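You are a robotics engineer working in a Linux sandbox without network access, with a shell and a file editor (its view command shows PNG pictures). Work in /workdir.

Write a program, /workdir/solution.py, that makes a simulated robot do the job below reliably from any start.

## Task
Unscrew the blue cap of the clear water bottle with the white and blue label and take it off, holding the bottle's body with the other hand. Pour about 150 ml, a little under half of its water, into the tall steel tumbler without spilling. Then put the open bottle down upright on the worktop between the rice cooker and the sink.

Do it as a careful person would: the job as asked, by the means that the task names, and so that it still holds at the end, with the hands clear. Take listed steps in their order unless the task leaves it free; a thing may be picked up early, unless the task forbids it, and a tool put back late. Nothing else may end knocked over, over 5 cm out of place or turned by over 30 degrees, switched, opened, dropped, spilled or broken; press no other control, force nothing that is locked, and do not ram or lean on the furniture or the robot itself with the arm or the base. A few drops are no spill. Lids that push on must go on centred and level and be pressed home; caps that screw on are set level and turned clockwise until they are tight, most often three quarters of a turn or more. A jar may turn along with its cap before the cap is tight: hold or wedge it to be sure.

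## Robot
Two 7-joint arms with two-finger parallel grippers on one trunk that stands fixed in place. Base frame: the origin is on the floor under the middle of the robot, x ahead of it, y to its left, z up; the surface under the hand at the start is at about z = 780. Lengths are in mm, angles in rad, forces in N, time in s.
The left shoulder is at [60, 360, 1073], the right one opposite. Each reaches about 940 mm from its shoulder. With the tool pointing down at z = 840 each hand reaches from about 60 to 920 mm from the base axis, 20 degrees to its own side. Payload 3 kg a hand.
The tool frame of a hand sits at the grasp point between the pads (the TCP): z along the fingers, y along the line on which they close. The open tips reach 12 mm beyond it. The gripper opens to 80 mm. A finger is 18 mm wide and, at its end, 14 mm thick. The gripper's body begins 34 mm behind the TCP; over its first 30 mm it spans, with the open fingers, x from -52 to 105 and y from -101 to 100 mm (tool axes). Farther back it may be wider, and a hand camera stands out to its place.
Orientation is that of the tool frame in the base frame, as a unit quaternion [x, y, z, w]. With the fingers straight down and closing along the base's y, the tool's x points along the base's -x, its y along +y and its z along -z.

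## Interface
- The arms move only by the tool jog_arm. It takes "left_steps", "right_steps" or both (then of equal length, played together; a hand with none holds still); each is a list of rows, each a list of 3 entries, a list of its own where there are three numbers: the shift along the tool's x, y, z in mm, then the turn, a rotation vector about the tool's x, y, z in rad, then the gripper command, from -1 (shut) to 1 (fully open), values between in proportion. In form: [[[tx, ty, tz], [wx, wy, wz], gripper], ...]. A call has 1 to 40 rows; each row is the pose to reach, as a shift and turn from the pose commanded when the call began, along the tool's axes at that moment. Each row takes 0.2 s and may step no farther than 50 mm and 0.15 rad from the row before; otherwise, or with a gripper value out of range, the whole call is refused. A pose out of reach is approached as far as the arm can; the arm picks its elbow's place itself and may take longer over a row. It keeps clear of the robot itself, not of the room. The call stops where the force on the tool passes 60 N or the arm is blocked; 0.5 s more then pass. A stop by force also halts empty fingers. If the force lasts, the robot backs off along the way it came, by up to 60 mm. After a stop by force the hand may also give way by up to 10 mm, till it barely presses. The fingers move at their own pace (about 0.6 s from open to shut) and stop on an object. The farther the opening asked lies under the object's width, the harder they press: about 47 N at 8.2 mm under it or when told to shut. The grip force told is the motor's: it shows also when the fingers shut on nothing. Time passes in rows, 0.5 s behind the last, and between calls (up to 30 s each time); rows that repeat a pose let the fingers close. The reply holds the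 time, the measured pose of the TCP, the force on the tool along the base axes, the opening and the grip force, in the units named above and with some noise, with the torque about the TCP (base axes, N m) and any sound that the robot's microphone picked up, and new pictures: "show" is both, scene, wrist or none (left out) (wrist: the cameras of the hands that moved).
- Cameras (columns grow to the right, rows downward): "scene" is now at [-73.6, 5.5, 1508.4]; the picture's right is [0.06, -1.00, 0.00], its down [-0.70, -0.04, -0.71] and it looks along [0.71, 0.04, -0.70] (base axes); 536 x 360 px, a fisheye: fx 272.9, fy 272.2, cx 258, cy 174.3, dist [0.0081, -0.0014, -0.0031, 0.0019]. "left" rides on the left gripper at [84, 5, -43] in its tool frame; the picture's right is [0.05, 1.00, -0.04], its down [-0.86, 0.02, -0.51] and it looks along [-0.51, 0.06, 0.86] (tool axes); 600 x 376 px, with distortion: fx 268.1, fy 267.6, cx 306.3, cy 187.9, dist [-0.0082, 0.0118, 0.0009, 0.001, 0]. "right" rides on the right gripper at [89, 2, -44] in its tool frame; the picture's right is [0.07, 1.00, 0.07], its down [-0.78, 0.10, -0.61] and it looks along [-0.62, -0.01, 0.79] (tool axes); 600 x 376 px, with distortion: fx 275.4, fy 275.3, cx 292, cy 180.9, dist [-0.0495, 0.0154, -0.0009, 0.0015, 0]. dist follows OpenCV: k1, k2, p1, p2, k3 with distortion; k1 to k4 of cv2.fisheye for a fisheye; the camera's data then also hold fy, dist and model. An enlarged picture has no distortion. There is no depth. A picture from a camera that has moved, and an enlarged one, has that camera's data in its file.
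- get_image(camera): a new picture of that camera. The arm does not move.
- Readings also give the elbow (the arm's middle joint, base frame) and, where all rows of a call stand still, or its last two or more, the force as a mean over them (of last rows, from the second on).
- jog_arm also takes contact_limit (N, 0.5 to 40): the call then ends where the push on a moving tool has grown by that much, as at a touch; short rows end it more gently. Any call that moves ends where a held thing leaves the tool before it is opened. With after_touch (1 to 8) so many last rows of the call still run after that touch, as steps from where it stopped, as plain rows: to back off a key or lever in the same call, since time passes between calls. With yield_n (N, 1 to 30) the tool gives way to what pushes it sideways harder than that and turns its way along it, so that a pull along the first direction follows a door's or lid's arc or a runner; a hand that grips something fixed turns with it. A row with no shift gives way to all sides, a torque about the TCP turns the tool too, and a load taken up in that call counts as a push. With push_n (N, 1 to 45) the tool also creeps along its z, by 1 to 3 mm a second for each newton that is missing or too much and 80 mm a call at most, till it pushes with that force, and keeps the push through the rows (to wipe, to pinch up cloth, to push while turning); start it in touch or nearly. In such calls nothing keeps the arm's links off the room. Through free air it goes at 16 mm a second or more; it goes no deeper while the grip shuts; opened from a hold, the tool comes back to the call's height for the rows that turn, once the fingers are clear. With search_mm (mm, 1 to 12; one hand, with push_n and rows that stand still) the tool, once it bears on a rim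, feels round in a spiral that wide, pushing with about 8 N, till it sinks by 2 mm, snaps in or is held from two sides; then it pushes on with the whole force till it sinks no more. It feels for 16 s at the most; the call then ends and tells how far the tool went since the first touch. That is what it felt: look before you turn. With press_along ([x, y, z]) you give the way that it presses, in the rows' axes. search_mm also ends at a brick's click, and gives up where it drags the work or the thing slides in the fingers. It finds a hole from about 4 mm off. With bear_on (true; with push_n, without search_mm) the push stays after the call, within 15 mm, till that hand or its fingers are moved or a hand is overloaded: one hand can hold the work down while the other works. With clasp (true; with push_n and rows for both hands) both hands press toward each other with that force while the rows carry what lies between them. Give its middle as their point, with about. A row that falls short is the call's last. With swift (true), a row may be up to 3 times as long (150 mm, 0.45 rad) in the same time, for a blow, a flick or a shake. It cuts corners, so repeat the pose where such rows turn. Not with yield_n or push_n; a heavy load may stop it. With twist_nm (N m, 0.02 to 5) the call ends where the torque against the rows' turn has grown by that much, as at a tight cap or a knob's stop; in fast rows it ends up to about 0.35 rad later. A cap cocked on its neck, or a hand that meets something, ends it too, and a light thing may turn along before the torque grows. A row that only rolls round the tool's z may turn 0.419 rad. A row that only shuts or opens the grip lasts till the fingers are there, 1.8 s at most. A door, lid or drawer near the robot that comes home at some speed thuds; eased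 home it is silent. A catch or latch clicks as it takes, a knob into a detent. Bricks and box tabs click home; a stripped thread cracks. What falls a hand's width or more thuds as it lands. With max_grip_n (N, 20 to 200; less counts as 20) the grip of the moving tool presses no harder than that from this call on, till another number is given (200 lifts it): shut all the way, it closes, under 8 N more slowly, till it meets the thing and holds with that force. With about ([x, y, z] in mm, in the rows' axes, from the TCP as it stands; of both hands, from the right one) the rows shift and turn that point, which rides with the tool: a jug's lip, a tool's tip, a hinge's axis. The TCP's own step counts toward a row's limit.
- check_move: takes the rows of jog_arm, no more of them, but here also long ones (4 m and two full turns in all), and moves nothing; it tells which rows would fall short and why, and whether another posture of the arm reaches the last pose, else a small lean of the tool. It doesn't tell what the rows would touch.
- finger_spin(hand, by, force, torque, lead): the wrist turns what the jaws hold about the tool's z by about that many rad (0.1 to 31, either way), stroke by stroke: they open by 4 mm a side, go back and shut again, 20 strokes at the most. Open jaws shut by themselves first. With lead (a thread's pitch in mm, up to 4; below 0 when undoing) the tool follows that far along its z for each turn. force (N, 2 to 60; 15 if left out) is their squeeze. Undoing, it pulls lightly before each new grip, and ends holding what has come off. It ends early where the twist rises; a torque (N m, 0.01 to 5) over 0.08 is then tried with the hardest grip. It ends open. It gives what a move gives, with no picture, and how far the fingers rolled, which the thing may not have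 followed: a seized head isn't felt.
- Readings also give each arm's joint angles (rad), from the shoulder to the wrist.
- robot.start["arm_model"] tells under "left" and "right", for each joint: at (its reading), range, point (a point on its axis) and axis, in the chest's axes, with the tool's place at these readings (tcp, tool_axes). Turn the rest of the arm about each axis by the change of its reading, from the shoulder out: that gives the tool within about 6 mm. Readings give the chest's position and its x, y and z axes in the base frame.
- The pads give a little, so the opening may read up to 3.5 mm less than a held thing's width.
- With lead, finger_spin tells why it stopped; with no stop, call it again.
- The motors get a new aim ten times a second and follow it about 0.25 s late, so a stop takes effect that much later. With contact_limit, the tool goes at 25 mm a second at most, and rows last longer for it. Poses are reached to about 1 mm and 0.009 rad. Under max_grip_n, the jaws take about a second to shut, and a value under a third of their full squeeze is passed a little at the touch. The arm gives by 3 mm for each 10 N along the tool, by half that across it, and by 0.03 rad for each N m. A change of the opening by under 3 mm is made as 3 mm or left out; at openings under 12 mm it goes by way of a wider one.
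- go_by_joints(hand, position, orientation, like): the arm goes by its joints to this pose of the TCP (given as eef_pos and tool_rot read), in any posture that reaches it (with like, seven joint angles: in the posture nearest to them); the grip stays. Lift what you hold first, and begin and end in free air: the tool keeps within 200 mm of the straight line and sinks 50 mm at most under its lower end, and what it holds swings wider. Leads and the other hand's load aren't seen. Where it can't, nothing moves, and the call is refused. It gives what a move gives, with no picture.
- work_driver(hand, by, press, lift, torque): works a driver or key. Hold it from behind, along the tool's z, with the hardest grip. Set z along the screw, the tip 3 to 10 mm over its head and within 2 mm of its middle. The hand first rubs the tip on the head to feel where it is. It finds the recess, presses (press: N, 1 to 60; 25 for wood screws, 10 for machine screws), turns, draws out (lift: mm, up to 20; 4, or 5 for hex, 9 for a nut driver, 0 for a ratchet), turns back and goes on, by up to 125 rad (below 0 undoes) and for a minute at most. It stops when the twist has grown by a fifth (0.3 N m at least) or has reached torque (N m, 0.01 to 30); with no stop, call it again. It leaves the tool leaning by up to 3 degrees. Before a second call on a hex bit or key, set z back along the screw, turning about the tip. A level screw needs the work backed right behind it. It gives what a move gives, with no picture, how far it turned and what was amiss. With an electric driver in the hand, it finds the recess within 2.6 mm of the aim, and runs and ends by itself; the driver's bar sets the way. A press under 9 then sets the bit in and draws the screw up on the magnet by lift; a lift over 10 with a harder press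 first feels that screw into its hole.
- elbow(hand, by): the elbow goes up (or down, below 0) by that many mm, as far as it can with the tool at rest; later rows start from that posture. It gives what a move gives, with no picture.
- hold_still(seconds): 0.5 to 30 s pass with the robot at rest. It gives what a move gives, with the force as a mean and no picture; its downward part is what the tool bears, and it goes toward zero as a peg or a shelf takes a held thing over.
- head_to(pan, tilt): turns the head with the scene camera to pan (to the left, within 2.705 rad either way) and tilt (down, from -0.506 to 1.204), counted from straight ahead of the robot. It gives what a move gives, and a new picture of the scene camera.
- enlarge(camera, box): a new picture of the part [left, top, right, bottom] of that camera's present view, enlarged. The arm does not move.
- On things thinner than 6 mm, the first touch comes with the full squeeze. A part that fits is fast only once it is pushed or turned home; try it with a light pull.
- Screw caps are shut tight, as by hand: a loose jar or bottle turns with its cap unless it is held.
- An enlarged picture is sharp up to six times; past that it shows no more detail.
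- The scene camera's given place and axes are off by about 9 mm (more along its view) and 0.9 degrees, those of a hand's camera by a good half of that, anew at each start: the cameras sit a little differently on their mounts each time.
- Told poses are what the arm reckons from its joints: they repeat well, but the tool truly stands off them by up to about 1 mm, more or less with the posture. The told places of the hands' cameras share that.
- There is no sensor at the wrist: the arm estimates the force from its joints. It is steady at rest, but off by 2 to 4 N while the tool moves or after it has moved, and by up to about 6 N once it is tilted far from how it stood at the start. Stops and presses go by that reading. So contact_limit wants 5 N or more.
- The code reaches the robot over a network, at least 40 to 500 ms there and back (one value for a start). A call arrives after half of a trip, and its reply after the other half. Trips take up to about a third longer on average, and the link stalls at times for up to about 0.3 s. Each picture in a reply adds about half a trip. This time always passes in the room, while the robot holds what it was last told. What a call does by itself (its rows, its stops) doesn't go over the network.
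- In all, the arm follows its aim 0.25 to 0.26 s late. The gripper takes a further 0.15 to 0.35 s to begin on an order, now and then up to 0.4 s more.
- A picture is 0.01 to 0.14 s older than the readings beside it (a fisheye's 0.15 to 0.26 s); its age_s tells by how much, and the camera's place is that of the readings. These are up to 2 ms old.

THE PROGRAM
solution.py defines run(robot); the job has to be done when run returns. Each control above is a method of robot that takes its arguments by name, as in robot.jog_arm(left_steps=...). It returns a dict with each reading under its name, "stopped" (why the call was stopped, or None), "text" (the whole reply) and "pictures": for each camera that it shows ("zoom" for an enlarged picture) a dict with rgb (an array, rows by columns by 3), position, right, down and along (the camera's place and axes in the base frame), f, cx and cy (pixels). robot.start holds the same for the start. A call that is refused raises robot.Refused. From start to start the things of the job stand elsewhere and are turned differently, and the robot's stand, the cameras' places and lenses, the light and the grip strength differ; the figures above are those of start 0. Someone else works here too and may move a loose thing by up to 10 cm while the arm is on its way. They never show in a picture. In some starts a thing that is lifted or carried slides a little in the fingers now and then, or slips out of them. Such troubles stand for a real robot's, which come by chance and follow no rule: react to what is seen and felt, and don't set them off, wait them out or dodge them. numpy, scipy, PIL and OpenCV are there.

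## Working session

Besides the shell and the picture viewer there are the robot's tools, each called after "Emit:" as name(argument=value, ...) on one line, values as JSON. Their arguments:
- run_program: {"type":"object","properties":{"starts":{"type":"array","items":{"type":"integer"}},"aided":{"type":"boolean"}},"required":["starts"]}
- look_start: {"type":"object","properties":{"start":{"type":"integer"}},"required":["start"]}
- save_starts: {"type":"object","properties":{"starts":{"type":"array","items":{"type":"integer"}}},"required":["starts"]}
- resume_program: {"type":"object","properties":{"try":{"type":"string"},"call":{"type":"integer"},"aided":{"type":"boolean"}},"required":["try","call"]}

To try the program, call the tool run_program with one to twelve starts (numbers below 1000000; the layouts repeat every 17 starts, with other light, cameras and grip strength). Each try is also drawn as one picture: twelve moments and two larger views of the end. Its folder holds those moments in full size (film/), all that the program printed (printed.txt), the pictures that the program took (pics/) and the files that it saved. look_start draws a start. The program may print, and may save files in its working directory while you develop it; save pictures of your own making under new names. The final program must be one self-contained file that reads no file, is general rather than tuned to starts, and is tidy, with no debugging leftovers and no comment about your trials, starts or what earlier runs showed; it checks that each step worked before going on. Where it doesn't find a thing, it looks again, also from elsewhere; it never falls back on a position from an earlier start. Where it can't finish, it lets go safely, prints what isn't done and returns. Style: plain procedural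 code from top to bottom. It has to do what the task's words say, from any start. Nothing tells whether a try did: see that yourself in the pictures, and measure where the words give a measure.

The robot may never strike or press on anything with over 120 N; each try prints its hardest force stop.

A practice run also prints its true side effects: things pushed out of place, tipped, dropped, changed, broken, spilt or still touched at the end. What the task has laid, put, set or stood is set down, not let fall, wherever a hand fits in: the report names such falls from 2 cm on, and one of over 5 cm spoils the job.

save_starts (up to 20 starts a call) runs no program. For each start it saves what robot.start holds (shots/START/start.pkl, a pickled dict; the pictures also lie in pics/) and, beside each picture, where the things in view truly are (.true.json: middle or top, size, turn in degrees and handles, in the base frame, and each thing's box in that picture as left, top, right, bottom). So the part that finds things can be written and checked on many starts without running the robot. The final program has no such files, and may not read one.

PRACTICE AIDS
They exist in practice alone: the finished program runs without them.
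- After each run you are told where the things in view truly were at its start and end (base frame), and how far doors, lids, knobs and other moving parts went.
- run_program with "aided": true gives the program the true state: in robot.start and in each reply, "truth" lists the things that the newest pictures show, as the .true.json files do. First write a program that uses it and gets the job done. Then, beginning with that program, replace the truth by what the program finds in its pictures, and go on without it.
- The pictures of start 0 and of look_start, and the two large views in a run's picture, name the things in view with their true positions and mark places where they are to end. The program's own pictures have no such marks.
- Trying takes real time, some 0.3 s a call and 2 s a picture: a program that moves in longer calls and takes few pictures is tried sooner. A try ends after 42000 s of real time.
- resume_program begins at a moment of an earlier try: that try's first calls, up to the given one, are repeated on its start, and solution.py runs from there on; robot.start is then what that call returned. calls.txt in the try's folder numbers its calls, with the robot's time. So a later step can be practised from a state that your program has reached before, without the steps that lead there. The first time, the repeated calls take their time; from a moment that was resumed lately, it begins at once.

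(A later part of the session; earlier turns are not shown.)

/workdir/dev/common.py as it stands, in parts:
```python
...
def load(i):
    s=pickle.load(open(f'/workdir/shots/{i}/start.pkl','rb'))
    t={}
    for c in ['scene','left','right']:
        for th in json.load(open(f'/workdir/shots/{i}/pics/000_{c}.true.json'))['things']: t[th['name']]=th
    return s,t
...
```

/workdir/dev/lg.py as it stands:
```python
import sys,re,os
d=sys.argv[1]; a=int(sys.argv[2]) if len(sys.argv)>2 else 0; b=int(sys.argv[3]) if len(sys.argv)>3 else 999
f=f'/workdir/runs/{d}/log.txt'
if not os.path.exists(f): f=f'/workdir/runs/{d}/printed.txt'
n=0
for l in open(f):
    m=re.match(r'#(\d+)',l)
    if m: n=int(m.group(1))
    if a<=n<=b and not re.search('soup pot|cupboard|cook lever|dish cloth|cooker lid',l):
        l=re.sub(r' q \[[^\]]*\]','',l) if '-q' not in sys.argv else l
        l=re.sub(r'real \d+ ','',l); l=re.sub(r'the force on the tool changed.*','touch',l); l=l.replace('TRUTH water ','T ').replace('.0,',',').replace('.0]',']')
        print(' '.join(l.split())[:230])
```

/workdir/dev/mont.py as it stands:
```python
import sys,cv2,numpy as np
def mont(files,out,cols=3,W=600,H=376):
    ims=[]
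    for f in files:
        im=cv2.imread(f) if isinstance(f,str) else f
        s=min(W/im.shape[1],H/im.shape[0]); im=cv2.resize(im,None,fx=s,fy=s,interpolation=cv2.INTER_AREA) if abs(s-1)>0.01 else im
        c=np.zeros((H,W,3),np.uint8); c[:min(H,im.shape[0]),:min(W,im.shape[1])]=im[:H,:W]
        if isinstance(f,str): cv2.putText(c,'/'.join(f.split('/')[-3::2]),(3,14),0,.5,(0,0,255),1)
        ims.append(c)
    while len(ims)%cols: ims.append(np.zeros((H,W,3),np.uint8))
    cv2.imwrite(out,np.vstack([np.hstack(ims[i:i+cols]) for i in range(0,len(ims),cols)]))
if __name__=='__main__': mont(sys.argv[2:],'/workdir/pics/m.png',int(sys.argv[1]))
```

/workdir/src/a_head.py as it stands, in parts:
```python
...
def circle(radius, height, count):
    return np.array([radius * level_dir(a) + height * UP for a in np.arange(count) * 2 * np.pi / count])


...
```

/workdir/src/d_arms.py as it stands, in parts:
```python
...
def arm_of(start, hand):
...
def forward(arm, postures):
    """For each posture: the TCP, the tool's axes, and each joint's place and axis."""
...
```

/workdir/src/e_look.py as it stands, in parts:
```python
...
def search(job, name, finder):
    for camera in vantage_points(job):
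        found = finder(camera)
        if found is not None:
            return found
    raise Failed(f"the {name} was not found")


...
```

Emit:
resume_program(try="015_start118", call=59, aided=true)

```text
start 118: the program ran to its end; ended at 282 s after 141 calls; force stops 0; side effects: water is still touched; water/cap is still touched; picture: runs/017_start118/film.png
truly, at the start (base frame, mm): water bottle middle [693.0, -85.0, 880.0], turned -155.0 degrees; steel tumbler middle [972.0, 137.0, 871.0], turned 13.0 degrees; back worktop top [740.0, 214.0, 776.0], turned -92.0 degrees; water bottle cap middle [693.0, -85.0, 979.0], turned -155.0 degrees
truly, at the end (base frame, mm): water bottle middle [692.0, -85.0, 880.0], turned -156.0 degrees; steel tumbler middle [972.0, 137.0, 871.0], turned 13.0 degrees; water bottle cap middle [627.0, -315.0, 784.0], turned 119.0 degrees; dish cloth middle [580.0, -552.0, 771.0], its own corners [[520.0, -423.0, 729.0], [520.0, -681.0, 729.0], [671.0, -680.0, 779.0], [668.0, -419.0, 779.0]], 80% lying open
truly, parts that move: sink cupboard right door turns from 0 (shut) to 100 (open) degrees: 0 at the start, 0 to 0 on the way, 0 at the end
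ht at [ 617.9 -312.2  791.6] err [-0.1 -0.2 -0.4] 0.003 q [-0.122, 0.529, 0.19, 2.162, -0.211, 0.466, -1.412] F [-0.5, 1.0, 0.5] w 51.8 0.1
CYCLE 39 shut 256.3 [ 617.8 -312.2  791.6] [-0.7, 1.2, 0.5] 31.4 23.2 [618.0, -312.0, 784.0] rel [-0.2 -0.2  7.6] 0 relyaw 206
  open 257.5 [ 617.8 -312.2  791.6] [-0.8, 1.1, 0.4] 51.4 0.1 [618.0, -312.0, 784.0] rel [-0.2 -0.2  7.6] 0 relyaw 206
right at [ 617.9 -311.6  789.1] err [-0.1  0.4  0.1] 0.010 q [-0.026, 0.525, 0.101, 2.169, -0.112, 0.44, -1.009] F [-0.2, 0.5, 2.5] w 51.4 0.1
CYCLE 40 shut 261.0 [ 617.9 -311.4  789.2] [-0.6, -0.1, 1.3] 31.4 22.5 [618.0, -312.0, 784.0] rel [ 0.5 -0.3  5.2] 0 relyaw 232
  open 262.2 [ 618.  -311.4  789.4] [-0.5, -0.1, 1.5] 51.4 0.4 [627.0, -315.0, 784.0] rel [-0.  -9.6  5.5] 0 relyaw 232
CLING
right at [ 617.9 -312.   801.3] err [-0.1 -0.6 -0.1] 0.002 q [0.0, 0.494, 0.079, 2.178, -0.079, 0.461, -1.042] F [-0.6, 0.9, 0.1] w 51.4 0.1
  rocked 265.4 [ 617.9 -312.   801.3] [-0.6, 0.9, 0.1] 51.4 0.1 [626.0, -315.0, 784.0] rel [-0.2 -8.5 17.4] 0 relyaw 231
FREED after 1
right at [ 626.3 -314.8  793.4] err [ 0.3  0.2 -0.6] 0.005 q [0.033, 0.531, 0.044, 2.138, -0.045, 0.471, -0.895] F [-0.5, 0.3, 2.4] w 51.4 0.2
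CYCLE 41 shut 268.4 [ 626.4 -314.8  793.5] [-0.4, 0.3, 2.2] 31.8 23.6 [626.0, -316.0, 784.0] rel [ 1.2 -0.3  9.5] 0 relyaw 241
  open 269.6 [ 626.4 -314.8  793.5] [-0.4, 0.2, 2.2] 51.8 0.0 [626.0, -316.0, 784.0] rel [ 1.2 -0.3  9.5] 0 relyaw 241
right at [ 626.  -316.2  792.3] err [ 0.  -0.2  0.3] 0.006 q [-0.023, 0.534, 0.093, 2.138, -0.087, 0.473, -1.086] F [-0.4, 1.8, 0.7] w 51.8 0.2
CYCLE 42 shut 272.8 [ 625.9 -315.8  792.2] [-0.2, 0.3, 0.4] 31.4 21.7 [626.0, -316.0, 784.0] rel [ 0.2 -0.2  8.2] 0 relyaw 229
  open 273.8 [ 625.9 -315.8  792.1] [-0.7, 0.3, 0.4] 51.4 0.0 [626.0, -316.0, 784.0] rel [ 0.2 -0.2  8.1] 0 relyaw 229
right at [ 626.2 -316.2  789.4] err [ 0.2 -0.2  0.4] 0.005 q [-0.068, 0.545, 0.134, 2.135, -0.159, 0.469, -1.299] F [-0.9, 0.5, 1.4] w 51.4 0.0
CYCLE 43 shut 277.0 [ 626.1 -316.2  789.4] [-0.9, 0.6, 1.4] 31.8 22.8 [626.0, -316.0, 784.0] rel [-0.2  0.1  5.4] 0 relyaw 214
  open 278.1 [ 626.1 -316.2  789.3] [-1.0, 0.5, 1.2] 52.2 0.1 [627.0, -316.0, 784.0] rel [-0.3 -0.9  5.3] 0 relyaw 214
right at [ 626.7 -315.8  793.9] err [-0.3  0.2 -0.1] 0.006 q [0.023, 0.529, 0.051, 2.138, -0.056, 0.473, -0.897] F [-0.9, 1.5, -0.9] w 52.2 0.1
CYCLE 44 shut 281.9 [ 626.7 -315.9  793.9] [-1.1, 1.3, -0.8] 31.8 22.6 [627.0, -315.0, 784.0] rel [-0.9  0.2  9.9] 0 relyaw 241
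```

```bash
cd /workdir; grep -v "^right at" runs/017_start118/printed.txt | grep -B2 -A2 CLING | cut -c1-170; grep CYCLE runs/017_start118/printed.txt | sed 's/.*rel \[/[/' | sort -k7 -n | awk '{printf "%s; ", $0}'
```

```text
shut 65.2 [ 595.2 -309.   792. ] [0.1, 0.6, 1.0] 31.4 24.9 [595.0, -309.0, 784.0] rel [0.1 0.2 8. ] 1 relyaw 231
  open 66.5 [ 595.2 -309.   791.9] [0.1, 0.6, 1.0] 51.4 0.1 [605.0, -311.0, 785.0] rel [ -0.7 -10.    6.9] 3 relyaw 231
CLING
  rocked 69.7 [ 594.6 -308.7  804.1] [0.6, 0.4, 0.1] 51.4 0.0 [603.0, -311.0, 784.0] rel [-0.  -8.7 20.1] 0 relyaw 228
FREED after 1
--
CYCLE 9 shut 114.7 [ 603.9 -310.2  791.9] [-0.3, -0.2, 0.7] 31.4 24.1 [604.0, -310.0, 784.0] rel [-0.2 -0.1  7.9] 0 relyaw 206
  open 116.1 [ 603.8 -310.4  792.2] [0.0, 0.0, 0.0] 51.4 0.0 [614.0, -310.0, 785.0] rel [  0.6 -10.2   7.2] 5 relyaw 205
CLING
  rocked 119.3 [ 603.9 -311.   803.7] [0.1, 1.0, 0.2] 51.4 0.0 [613.0, -310.0, 784.0] rel [-0.  -9.  19.8] 0 relyaw 202
FREED after 1
--
CYCLE 25 shut 187.4 [ 617.1 -310.2  789.5] [-1.2, 0.2, 1.8] 31.8 22.1 [617.0, -310.0, 784.0] rel [-0.1  0.2  5.5] 0 relyaw 234
  open 188.4 [ 617.1 -310.2  789.5] [-1.1, 0.2, 1.9] 51.8 0.1 [625.0, -315.0, 784.0] rel [ 0.8 -9.2  5.5] 0 relyaw 236
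CLING
  rocked 191.6 [ 616.6 -309.4  800.9] [-0.6, -0.1, -0.1] 51.8 0.1 [624.0, -315.0, 784.0] rel [ 1.8 -9.1 16.9] 0 relyaw 236
FREED after 1
--
CYCLE 34 shut 229.8 [ 625.6 -314.4  789.3] [-0.6, 0.1, 1.4] 31.4 21.8 [625.0, -315.0, 784.0] rel [0.8 0.4 5.3] 0 relyaw 231
  open 231.0 [ 625.6 -314.3  789.4] [-0.5, 0.1, 1.4] 51.4 0.0 [616.0, -311.0, 784.0] rel [ 0.4 10.2  5.3] 0 relyaw 231
CLING
  rocked 234.2 [ 625.6 -314.9  801.2] [0.2, -0.1, 0.1] 51.4 0.0 [617.0, -312.0, 784.0] rel [ 0.4  9.1 17.2] 0 relyaw 231
FREED after 1
--
CYCLE 40 shut 261.0 [ 617.9 -311.4  789.2] [-0.6, -0.1, 1.3] 31.4 22.5 [618.0, -312.0, 784.0] rel [ 0.5 -0.3  5.2] 0 relyaw 232
  open 262.2 [ 618.  -311.4  789.4] [-0.5, -0.1, 1.5] 51.4 0.4 [627.0, -315.0, 784.0] rel [-0.  -9.6  5.5] 0 relyaw 232
CLING
  rocked 265.4 [ 617.9 -312.   801.3] [-0.6, 0.9, 0.1] 51.4 0.1 [626.0, -315.0, 784.0] rel [-0.2 -8.5 17.4] 0 relyaw 231
FREED after 1
[-0.   0.1  8.4] 0 relyaw 215; [-0.1  0.2  5.5] 0 relyaw 234; [-0.1  0.2 10.2] 0 relyaw 246; [-0.1 -0.  10.1] 0 relyaw 220; [-0.1 -0.4  9.9] 0 relyaw 228; [-0.1 -0.4 10.4] 0 relyaw 235; [-0.2  0.1  5.4] 0 relyaw 214; [-0.2  0.3  7.7] 0 relyaw 245; [-0.2  0.3 10.3] 0 relyaw 224; [-0.2 -0.1  7.9] 0 relyaw 206; [-0.2 -0.2  7.6] 0 relyaw 206; [-0.2 -0.5 10.3] 0 relyaw 215; [-0.3  0.1  4.9] 0 relyaw 210; [-0.3 -0.1  4.7] 0 relyaw 219; [-0.3 -0.1  4.7] 0 relyaw 227; [-0.3 -0.5  8.3] 0 relyaw 210; [-0.5 -0.1  9.7] 0 relyaw 231; [-0.6 -0.2  7.6] 1 relyaw 239; [-0.6 -0.5  9.9] 0 relyaw 230; [-0.7  0.3  7.6] 0 relyaw 214; [-0.7 -0.3  9.8] 1 relyaw 211; [-0.8  0.5  9.6] 0 relyaw 247; [-0.9  0.2  9.9] 0 relyaw 241; [0.  0.5 4.6] 0 relyaw 224; [0.1 0.1 5.1] 0 relyaw 213; [0.1 0.1 9.8] 0 relyaw 224; [0.1 0.5 4.6] 0 relyaw 236; [0.2 0.3 5.7] 0 relyaw 236; [0.6 0.2 8.4] 0 relyaw 227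; [0.8 0.4 5.3] 0 relyaw 231; [ 0.6 -0.4  8.3] 0 relyaw 205; [ 0.6 -0.1  4.7] 0 relyaw 207; [ 0.6 -0.1  5.1] 0 relyaw 208; [ 0.1 -0.3  8.5] 0 relyaw 216; [ 0.  -0.4  7.7] 0 relyaw 222; [ 0.4 -0.6  5.2] 0 relyaw 223; [ 0.4 -0.   9.5] 0 relyaw 225; [ 0.7 -0.4  7.9] 0 relyaw 228; [ 0.2 -0.2  8.2] 0 relyaw 229; [ 0.5 -0.3  5.2] 0 relyaw 232; [ 1.2 -0.3  9.5] 0 relyaw 241; [ 0.3 -0.   8.3] 0 relyaw 243; [ 0.6  0.5 10.3] 0 relyaw 245; [ 0.2 -0.4  8.6] 0 relyaw 249; [ 0.9 -0.2  4.8] 0 relyaw 250; 
```

View /workdir/runs/015_start120/film.png

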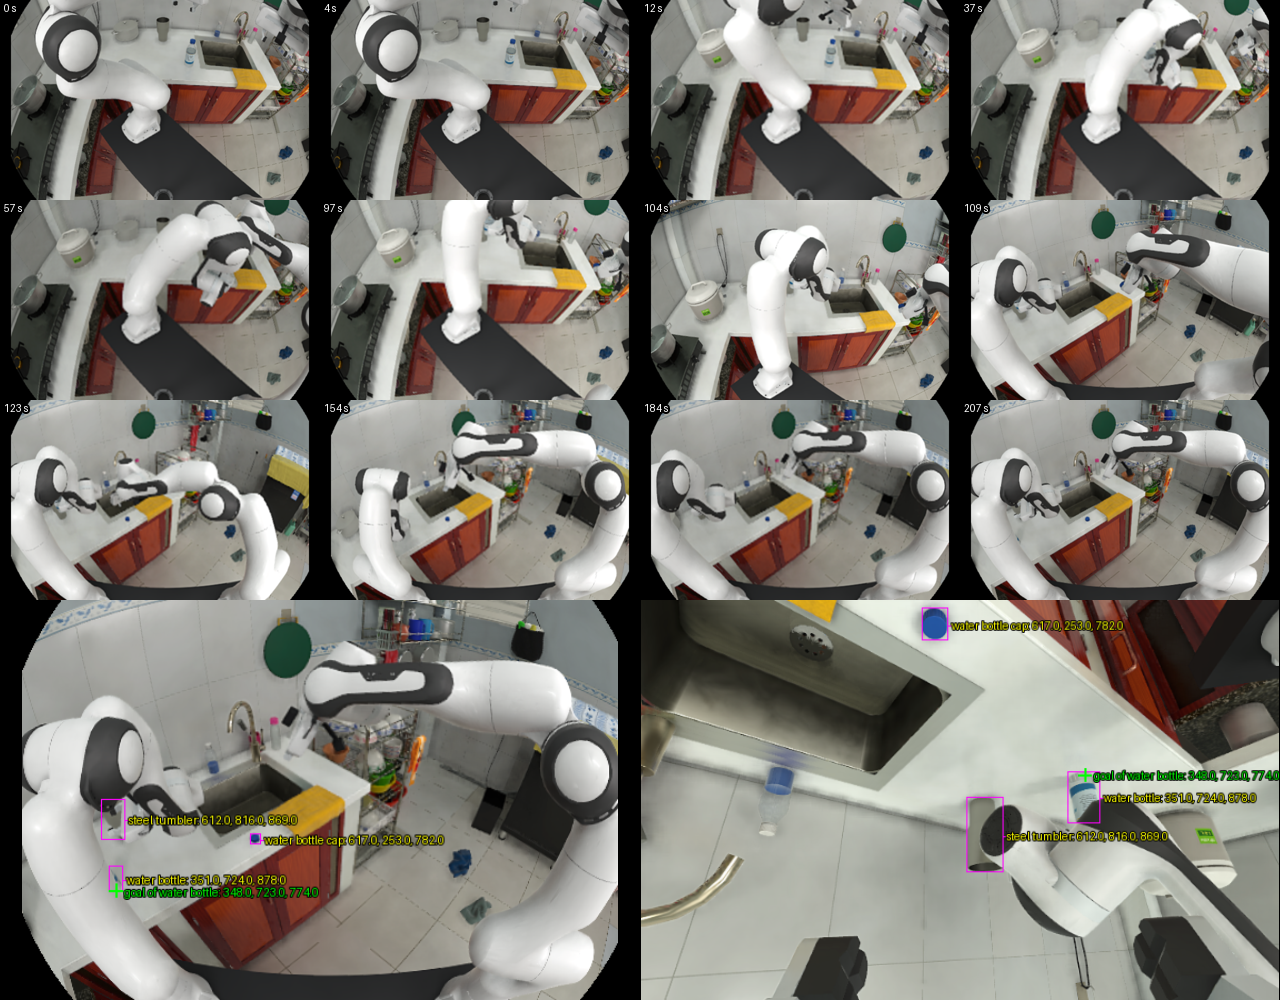

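```bash
cd /workdir && ls keep/r015/015_start120/pics | grep png | tr '\n' ' '; sed -n 66,80p keep/r015/015_start120/calls.txt; for s in 111 112 113 114 115 116 117 118 119 120 121 122; do echo == $s; python3 dev/lg.py 015_start$s | sed -n '/choose pour/,/tilts/p' | grep -E "look" | cut -c1-250 | head -5; done
```

```text
000_left.png 000_right.png 000_scene.png 001_scene.png 002_zoom.png 003_scene.png 004_zoom.png 005_left.png 006_zoom.png 007_left.png 008_right.png 009_right.png 010_scene.png 011_scene.png 012_scene.png 013_left.png 014_right.png 016_left.png 018_left.png 021_left.png 022_zoom.png 023_left.png 025_left.png 026_zoom.png 027_left.png 028_zoom.png 031_left.png 032_zoom.png 033_left.png 037_left.png 038_zoom.png 039_right.png 040_zoom.png 041_right.png 042_zoom.png 043_left.png 044_zoom.png 047_left.png 048_zoom.png 050_right.png 051_zoom.png 053_left.png 056_left.png 060_left.png 065_right.png 066_zoom.png 069_right.png 070_zoom.png 078_right.png 079_zoom.png 083_left.png 084_left.png 085_right.png 086_scene.png 087_zoom.png 088_left.png 089_right.png 090_scene.png 091_scene.png 092_scene.png 093_scene.png 094_scene.png 095_scene.png 103_right.png 106_right.png 109_left.png 117_left.png 118_zoom.png 120_left.png 122_zoom.png 123_right.png 124_right.png 125_left.png 127_left.png 128_zoom.png 130_right.png 133_left.png 135_left.png 137_right.png 138_zoom.png 142_left.png 143_left.png 144_right.png 145_zoom.png 147_right.png 148_zoom.png 155_left.png 156_right.png 157_zoom.png 160_left.png 168_left.png 169_zoom.png 66 88.4 s jog_arm
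67 90.9 s jog_arm
68 91.2 s get_image
69 91.6 s enlarge
70 97.4 s jog_arm
71 99.1 s hold_still
72 99.4 s get_image
73 100.0 s get_image
74 100.5 s get_image
75 100.9 s get_image
76 101.3 s enlarge
77 101.7 s get_image
78 102.1 s get_image
79 103.7 s head_to
80 104.2 s get_image
== 111
look left tumbler guess [-9. 10. 0.] fit [-2.2 0.8 0.2]
look right tumbler guess [-11. 2. 0.] fit [-0.7 2.3 -0.3]
look right tumbler guess [-11. 2. 0.] fit [-0.6 2.7 -0.5]
== 112
look left tumbler guess [-9. -6. 0.] fit [-2.3 1. 1.9]
look right tumbler guess [-3. -1. 0.] fit [-0.9 4.2 -0.4]
look right tumbler guess [ 3. -3. 0.] fit [-1. 3.4 -0.1]
== 113
look left tumbler guess [ 5. -11. 0.] fit [-1.3 -0. 2.5]
look right tumbler guess [-2. -4. 0.] fit [0.5 1.2 0.3]
look right tumbler guess [-2. -6. 0.] fit [0.2 1.2 0.4]
== 114
look left tumbler guess [ 5. -8. -0.] fit [-2.3 2. 2. ]
look right tumbler guess [ 2. -4. -0.] fit [-1.8 3.5 -0.6]
look right tumbler guess [-0. -4. -0.] fit [-1.8 3.5 -0.6]
== 115
look right tumbler guess [-6. -5. 0.] fit [ 0.9 2.2 -0.6]
look right tumbler guess [-4. -7. 0.] fit [ 1. 2.5 -0.5]
look right tumbler guess [-4. -3. 0.] fit [ 0.8 2.2 -0.6]
look right tumbler guess [-4. -9. 0.] fit [ 1. 2. -0.5]
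look right tumbler guess [-4. -3. 0.] fit [ 0.9 2.5 -0.4]
== 116
look left tumbler guess [10. -2. -0.] fit [-2. 0.7 0.3]
look right tumbler guess [-6. -6. 0.] fit [-0.3 0.4 0.7]
look right tumbler guess [-6. -5. 0.] fit [-0.4 0.2 0.8]
== 117
look left tumbler not seen
look right tumbler guess [ 5. -7. 0.] fit [-0. 1.9 -0.5]
look right tumbler guess [ 7. -9. 0.] fit [-0.6 -0. 0.1]
== 118
look left tumbler not seen
look right tumbler guess [ 4. -7. 0.] fit [-0.3 -2.2 0.1]
look right tumbler guess [ 2. -9. 0.] fit [-0. -1.7 -0.1]
== 119
look left tumbler guess [-0. -4. 1.] fit [ 0. -0.5 0.8]
look right tumbler guess [-12. -2. 1.] fit [-2.3 -1. 2.9]
look left tumbler guess [-138. 40. 1.] fit None
look left tumbler guess [-2. 8. 1.] fit [-0. -0.7 0.6]
== 120
look left tumbler not seen
look right tumbler not seen
look scene tumbler guess [ 126. -133. 0.] fit None
look scene tumbler not seen
look left tumbler not seen
== 121
look left tumbler guess [-3. 3. -0.] fit [ 1.3 -0.4 -0.3]
look right tumbler guess [-5. 1. -0.] fit [-1.5 -0. 1.9]
look left tumbler guess [-3. 1. -0.] fit [ 1.5 -0.5 -0.3]
== 122
look left tumbler guess [-10. -5. 0.] fit [-2. -0.4 0.5]
look right tumbler guess [-0. -1. 1.] fit [-0.4 -1.4 1.1]
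look right tumbler guess [-0. -1. 1.] fit [-0.4 -1.2 1. ]
```

```bash
cd /workdir && P=keep/r015/015_start120/pics; ls keep/r015/015_start118/pics | grep png | tail -14 | tr '\n' ' '; ls runs/015_start117/pics | grep png | tail -14 | tr '\n' ' '; python3 dev/mont.py 2 $P/084_left.png $P/085_right.png $P/143_left.png $P/156_right.png $P/157_zoom.png $P/069_right.png
```

```text
105_right.png 106_zoom.png 110_left.png 111_left.png 112_right.png 113_zoom.png 115_right.png 116_zoom.png 123_left.png 124_right.png 125_zoom.png 129_left.png 136_left.png 137_zoom.png 076_right.png 077_zoom.png 081_left.png 082_left.png 083_right.png 084_zoom.png 087_right.png 088_zoom.png 094_left.png 095_right.png 097_zoom.png 100_left.png 108_left.png 109_zoom.png 
```

View /workdir/pics/m.png

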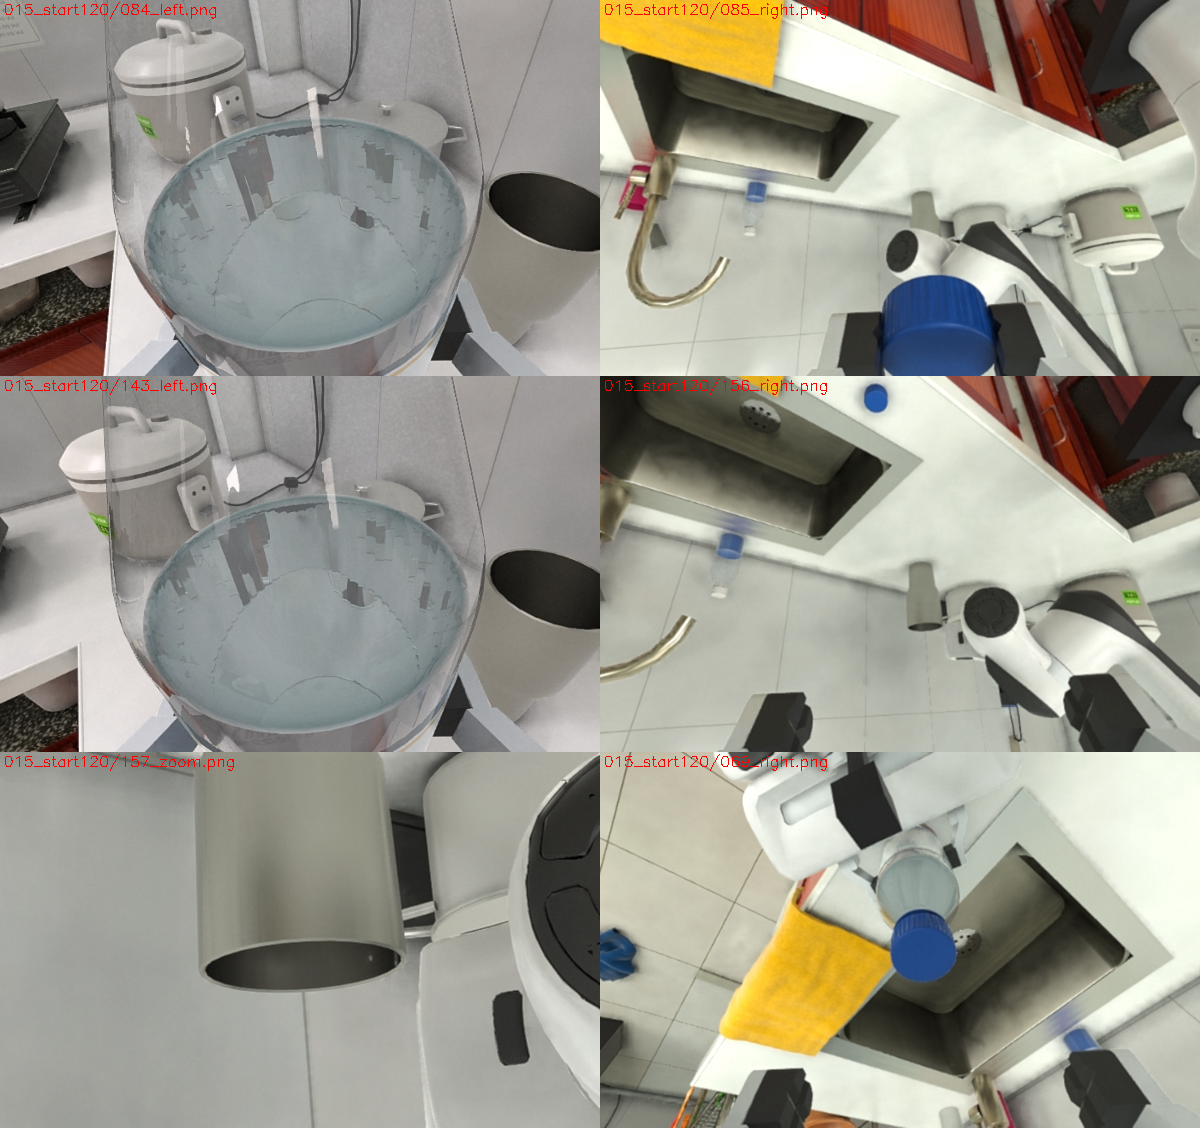

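```bash
cd /workdir && grep -E "^#(56|57|60|63|64|65) " runs/015_start120/log.txt | cut -c1-400; grep -l "leant" runs/*/log.txt; ls runs/015_start120/film; cat > /tmp/t.py <<'EOF'
import sys; sys.path.insert(0,'/workdir/dev')
from common import *
exec(''.join(open(f'/workdir/src/{n}.py').read() for n in 'a_head b_vision c_water d_arms'.split()))
np.set_printoptions(precision=0,suppress=True,linewidth=220)
import re
s,t=load(1)
L=open('/workdir/runs/015_start120/log.txt').read()
def q(n): return np.array([float(x) for x in re.search(r'#%d .*? q \[(.*?)\]'%n,L).group(1).split()])[None]
for h,n in (('left',56),('right',63),('right',64)):
    a=arm_of(s,h); print(h,n); print(forward(a,q(n))[2][0], forward(a,q(n))[0])
EOF
python3 /tmp/t.py;  P=keep/r015/015_start120; python3 dev/mont.py 2 $P/pics/065_right.png $P/pics/069_right.png $P/film/*04*.png $P/pics/060_left.png
```

```text
#56 jog_arm left rows 12 t=50.6 real 5 [593.7, 253.3, 856.2] q [ 0.76  0.61 -0.27  2.45 -2.32  1.52 -0.05] F [6.3, -0.7, -0.3] w 58.9 27.0 ["stopped in row 8 (left hand): the force on the tool changed by as much as was asked; the commanded pose now lies on the row's line, as far along as the tool got"]
#57 jog_arm right rows 6 t=54.1 real 9 [574.8, 229.6, 1060.7] q [ 0.48  0.81  0.65  1.05 -0.49  1.25 -0.71] F [-0.1, -0.4, -2.2] w 80.0 0.1 
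#60 jog_arm right rows 6 t=56.9 real 5 [575.0, 229.9, 1061.3] q [ 0.48  0.81  0.65  1.05 -0.48  1.25  1.1 ] F [0.6, -0.8, -0.7] w 80.0 0.1 
#63 jog_arm right rows 5 t=59.8 real 5 [583.2, 238.1, 985.5] q [ 0.39  0.99  0.85  1.06 -0.75  1.2   1.18] F [-1.0, -0.2, -0.5] w 52.1 0.1 
#64 finger_spin right rows 0 t=83.7 real 61 [582.2, 237.5, 994.8] q [ 0.33  1.06  1.01  1.03 -0.88  1.29 -3.33] F [-0.3, -0.3, -1.8] w 31.9 27.2 ['the left forearm leant on something, up to 5 N', 'fingers rolled: -6.615', 'strokes: 3', 'stopped: it has come off its thread and is still held']
#65 jog_arm right rows 6 t=85.7 real 6 [574.6, 228.5, 1069.1] q [ 0.33  0.97  1.04  0.99 -0.82  1.4  -3.36] F [0.4, 0.4, -1.1] w 31.9 26.8 
runs/015_start120/log.txt
00_0s.png
01_4s.png
02_12s.png
03_37s.png
04_57s.png
05_97s.png
06_104s.png
07_109s.png
08_123s.png
09_154s.png
10_184s.png
11_207s.png
left 56
[[  60.  360. 1073.]
 [  60.  360. 1073.]
 [ 191.  235. 1332.]
 [ 254.  206. 1286.]
 [ 386.  194.  917.]
 [ 386.  194.  917.]
 [ 498.  228.  843.]] [[594. 255. 856.]]
right 63
[[  60. -360. 1073.]
 [  60. -360. 1073.]
 [ 304. -260. 1246.]
 [ 309. -191. 1201.]
 [ 524.  137. 1181.]
 [ 524.  137. 1181.]
 [ 572.  229. 1089.]] [[583. 241. 990.]]
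right 64
[[  60. -360. 1073.]
 [  60. -360. 1073.]
 [ 321. -271. 1228.]
 [ 319. -198. 1189.]
 [ 532.  132. 1187.]
 [ 532.  132. 1187.]
 [ 576.  223. 1093.]] [[585. 234. 994.]]
```

View /workdir/pics/m.png

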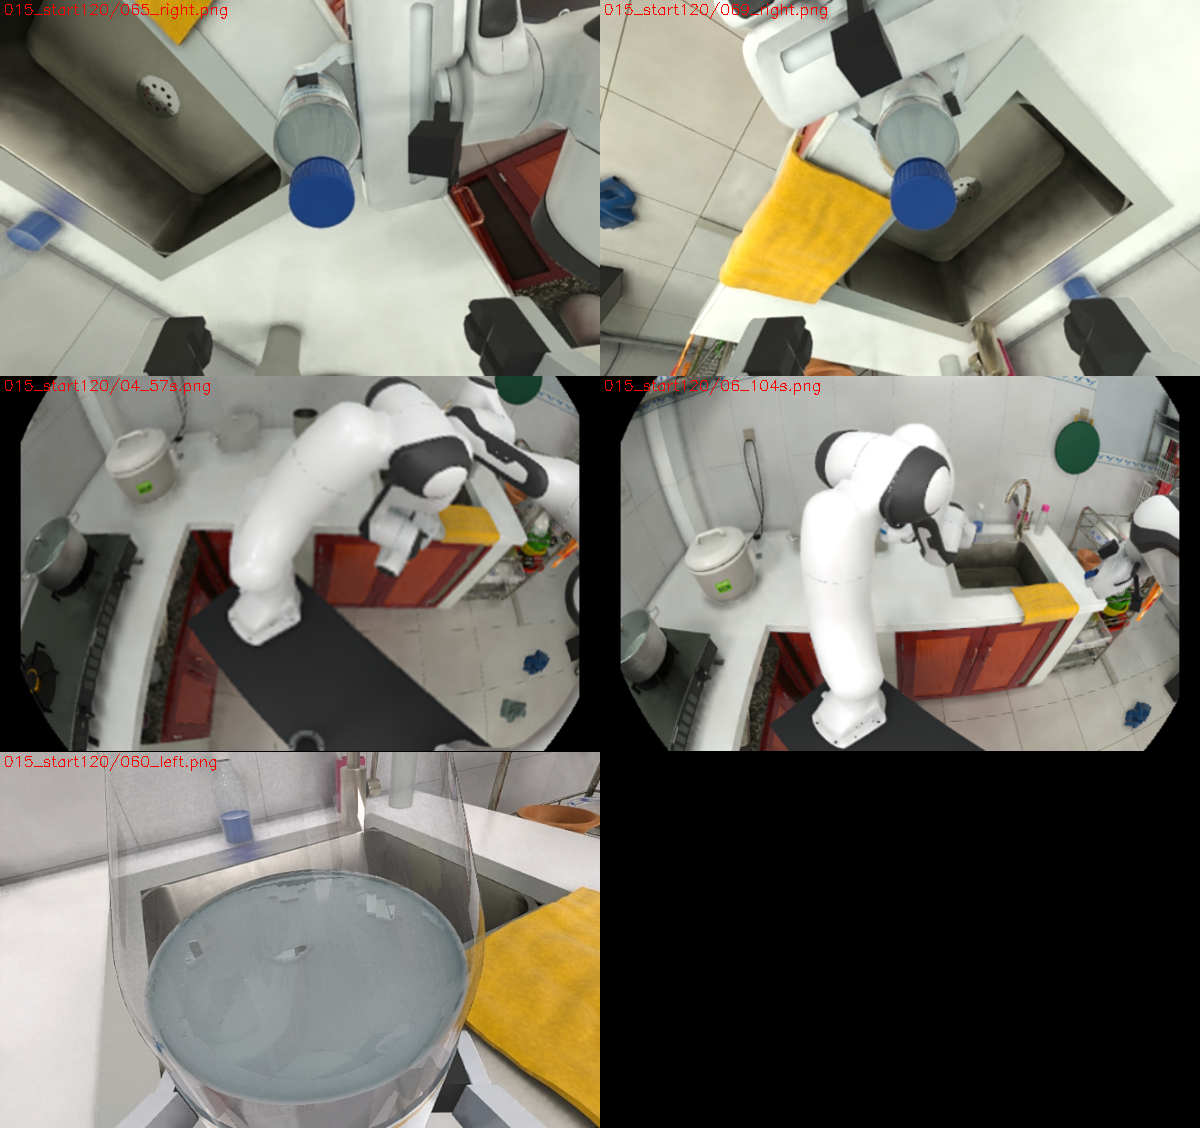

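```bash
cd /workdir && cat >> /tmp/t.py <<'EOF'
np.set_printoptions(precision=2)
_,_,PL,AL=forward(arm_of(s,'left'),q(56)); PL,AL=PL[0],AL[0]
print('L forearm axis',AL[4],'j6',AL[5])
left=np.array([PL[5]-k*AL[4] for k in range(0,385,32)])
leftb=np.array([PL[5]-k*AL[4]+75*AL[5] for k in (0,60,120)])
for n in (63,64):
    T,R,P,A=forward(arm_of(s,'right'),q(n)); P,A=P[0],A[0]
    print('R j6',A[5])
    for sgn in (1,-1):
        for k in (0,60,120):
            c=P[5]+sgn*75*A[5]-k*A[4]; print(n,sgn,k,c,np.linalg.norm(left-c,axis=1).min(),np.linalg.norm(leftb-c,axis=1).min())
    ring=T[0]+circle(88,-48,24)@R[0].T
    print('cam',np.linalg.norm(ring[:,None]-left,axis=2).min(),np.linalg.norm(ring[:,None]-leftb,axis=2).min())
EOF
python3 /tmp/t.py | tail -18
```

```text
 [ 576.  223. 1093.]] [[585. 234. 994.]]
L forearm axis [-0.16 -0.08  0.98] j6 [ 0.28 -0.96 -0.03]
R j6 [-0.91  0.42 -0.05]
63 1 0 [ 456.11  168.19 1176.98] 270.55401015303926 271.1684944629796
63 1 60 [ 430.83  115.3  1189.77] 287.4254338010367 276.4666154280607
63 1 120 [ 405.55   62.41 1202.55] 315.0036310608777 294.16870415320454
63 -1 0 [ 591.98  105.07 1184.57] 349.1006827587401 327.9108516897998
63 -1 60 [ 566.69   52.18 1197.36] 362.3337032666295 332.3063074142985
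63 -1 120 [ 541.41   -0.71 1210.14] 384.5778703243355 347.17349731614405
cam 153.7641095044467 161.5870473546246
R j6 [-0.92  0.4  -0.04]
64 1 0 [ 463.42  161.77 1184.65] 280.52134067653236 278.9915890680655
64 1 60 [ 439.37  107.51 1193.42] 294.5097768657016 281.2449708120162
64 1 120 [ 415.32   53.24 1202.18] 319.34275436278733 295.90735111412727
64 -1 0 [ 600.79  101.77 1190.12] 359.407248530531 337.6606893375366
64 -1 60 [ 576.74   47.51 1198.89] 370.42931123937956 339.5256782552625
64 -1 120 [ 552.69   -6.76 1207.65] 390.4640559056307 351.7678655953265
cam 159.6388265166096 164.4288759573702
```

```bash
cd /workdir && sed -i 's/PL\[5\]-k\*AL\[4\]/PL[5]+k*AL[4]/g' /tmp/t.py && python3 /tmp/t.py | tail -17; python3 - <<'EOF'
import sys; sys.path.insert(0,'/workdir/dev')
from common import *
for i in (0,1,2,3):
    s,t=load(i)
    for h in ('left','right'): print(i,h,np.round(s['arm_model'][h]['axis'],1).tolist(), s['arm_model'][h]['at'])
EOF
```

```text
L forearm axis [-0.16 -0.08  0.98] j6 [ 0.28 -0.96 -0.03]
R j6 [-0.91  0.42 -0.05]
63 1 0 [ 456.11  168.19 1176.98] 111.97302983680436 169.63836570479816
63 1 60 [ 430.83  115.3  1189.77] 106.0104545511301 163.26845529217158
63 1 120 [ 405.55   62.41 1202.55] 126.85965387753684 178.14601277600602
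63 -1 0 [ 591.98  105.07 1184.57] 256.7249332144837 255.0782940295015
63 -1 60 [ 566.69   52.18 1197.36] 254.56957259927168 250.88815773959112
63 -1 120 [ 541.41   -0.71 1210.14] 265.090985554282 260.815642366272
cam 126.36571664528596 138.93940660607927
R j6 [-0.92  0.4  -0.04]
64 1 0 [ 463.42  161.77 1184.65] 120.47282756337388 177.29222285281836
64 1 60 [ 439.37  107.51 1193.42] 117.9583790513252 169.2436349934155
64 1 120 [ 415.32   53.24 1202.18] 139.8124238924464 181.80837078494352
64 -1 0 [ 600.79  101.77 1190.12] 266.85351515323873 265.5646791567798
64 -1 60 [ 576.74   47.51 1198.89] 265.72879744470606 260.26139312583905
64 -1 120 [ 552.69   -6.76 1207.65] 277.5294854480194 268.602655772354
cam 129.01734887416362 138.49595932650124
0 left [[0.0, 0.0, -1.0], [0.1, 1.0, 0.0], [0.1, -0.0, -1.0], [0.1, 1.0, 0.0], [-1.0, 0.1, 0.1], [0.1, 1.0, -0.0], [-0.0, 0.0, 1.0]] [0.06737, -0.07837, 0.07208, 1.74271, 0.00611, 1.47655, 0.13858]
0 right [[0.0, 0.0, 1.0], [-0.1, 1.0, 0.0], [0.0, 0.0, 1.0], [-0.1, 1.0, 0.0], [1.0, 0.1, 0.1], [-0.1, 1.0, -0.0], [0.0, -0.0, -1.0]] [0.0754, 0.0473, 0.07069, 1.41197, -0.00419, 1.68162, 0.14573]
1 left [[0.0, 0.0, -1.0], [-0.4, 0.9, 0.0], [0.6, 0.3, -0.8], [-0.4, 0.9, -0.0], [-0.9, -0.4, 0.1], [-0.4, 0.9, 0.0], [-0.0, -0.0, 1.0]] [-0.40893, -0.68399, -0.06126, 2.3733, -0.03892, 1.45037, -0.45239]
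1 right [[0.0, 0.0, 1.0], [-0.6, 0.8, 0.0], [0.1, 0.0, 1.0], [-0.7, 0.7, 0.0], [0.7, 0.7, -0.1], [-0.7, 0.7, 0.0], [-0.0, 0.0, -1.0]] [0.68207, 0.07732, 0.07871, 1.54741, -0.00593, 1.51721, 0.76114]
2 left [[0.0, 0.0, -1.0], [0.4, 0.9, 0.0], [-0.1, 0.0, -1.0], [0.5, 0.9, -0.0], [-0.9, 0.5, -0.0], [0.5, 0.9, -0.0], [-0.0, 0.0, 1.0]] [0.42359, 0.05829, 0.10716, 1.51006, -0.00611, 1.57341, 0.53075]
2 right [[0.0, 0.0, 1.0], [0.1, 1.0, 0.0], [-0.2, 0.0, 1.0], [0.2, 1.0, 0.0], [1.0, -0.2, 0.1], [0.2, 1.0, 0.0], [0.0, 0.0, -1.0]] [-0.11449, -0.23754, -0.03962, 1.73974, -0.00925, 1.63921, -0.15411]
3 left [[0.0, 0.0, -1.0], [0.1, 1.0, 0.0], [0.0, -0.0, -1.0], [0.2, 1.0, 0.0], [-1.0, 0.2, -0.0], [0.2, 1.0, 0.0], [-0.0, -0.0, 1.0]] [0.11956, -0.01257, 0.12671, 1.58005, 0.00122, 1.57341, 0.24557]
3 right [[0.0, 0.0, 1.0], [-0.1, 1.0, 0.0], [-0.3, -0.0, 1.0], [-0.2, 1.0, -0.0], [1.0, 0.2, -0.1], [-0.2, 1.0, 0.0], [-0.0, 0.0, -1.0]] [0.08674, -0.29217, 0.07767, 1.95285, 0.02269, 1.48004, 0.15987]
```

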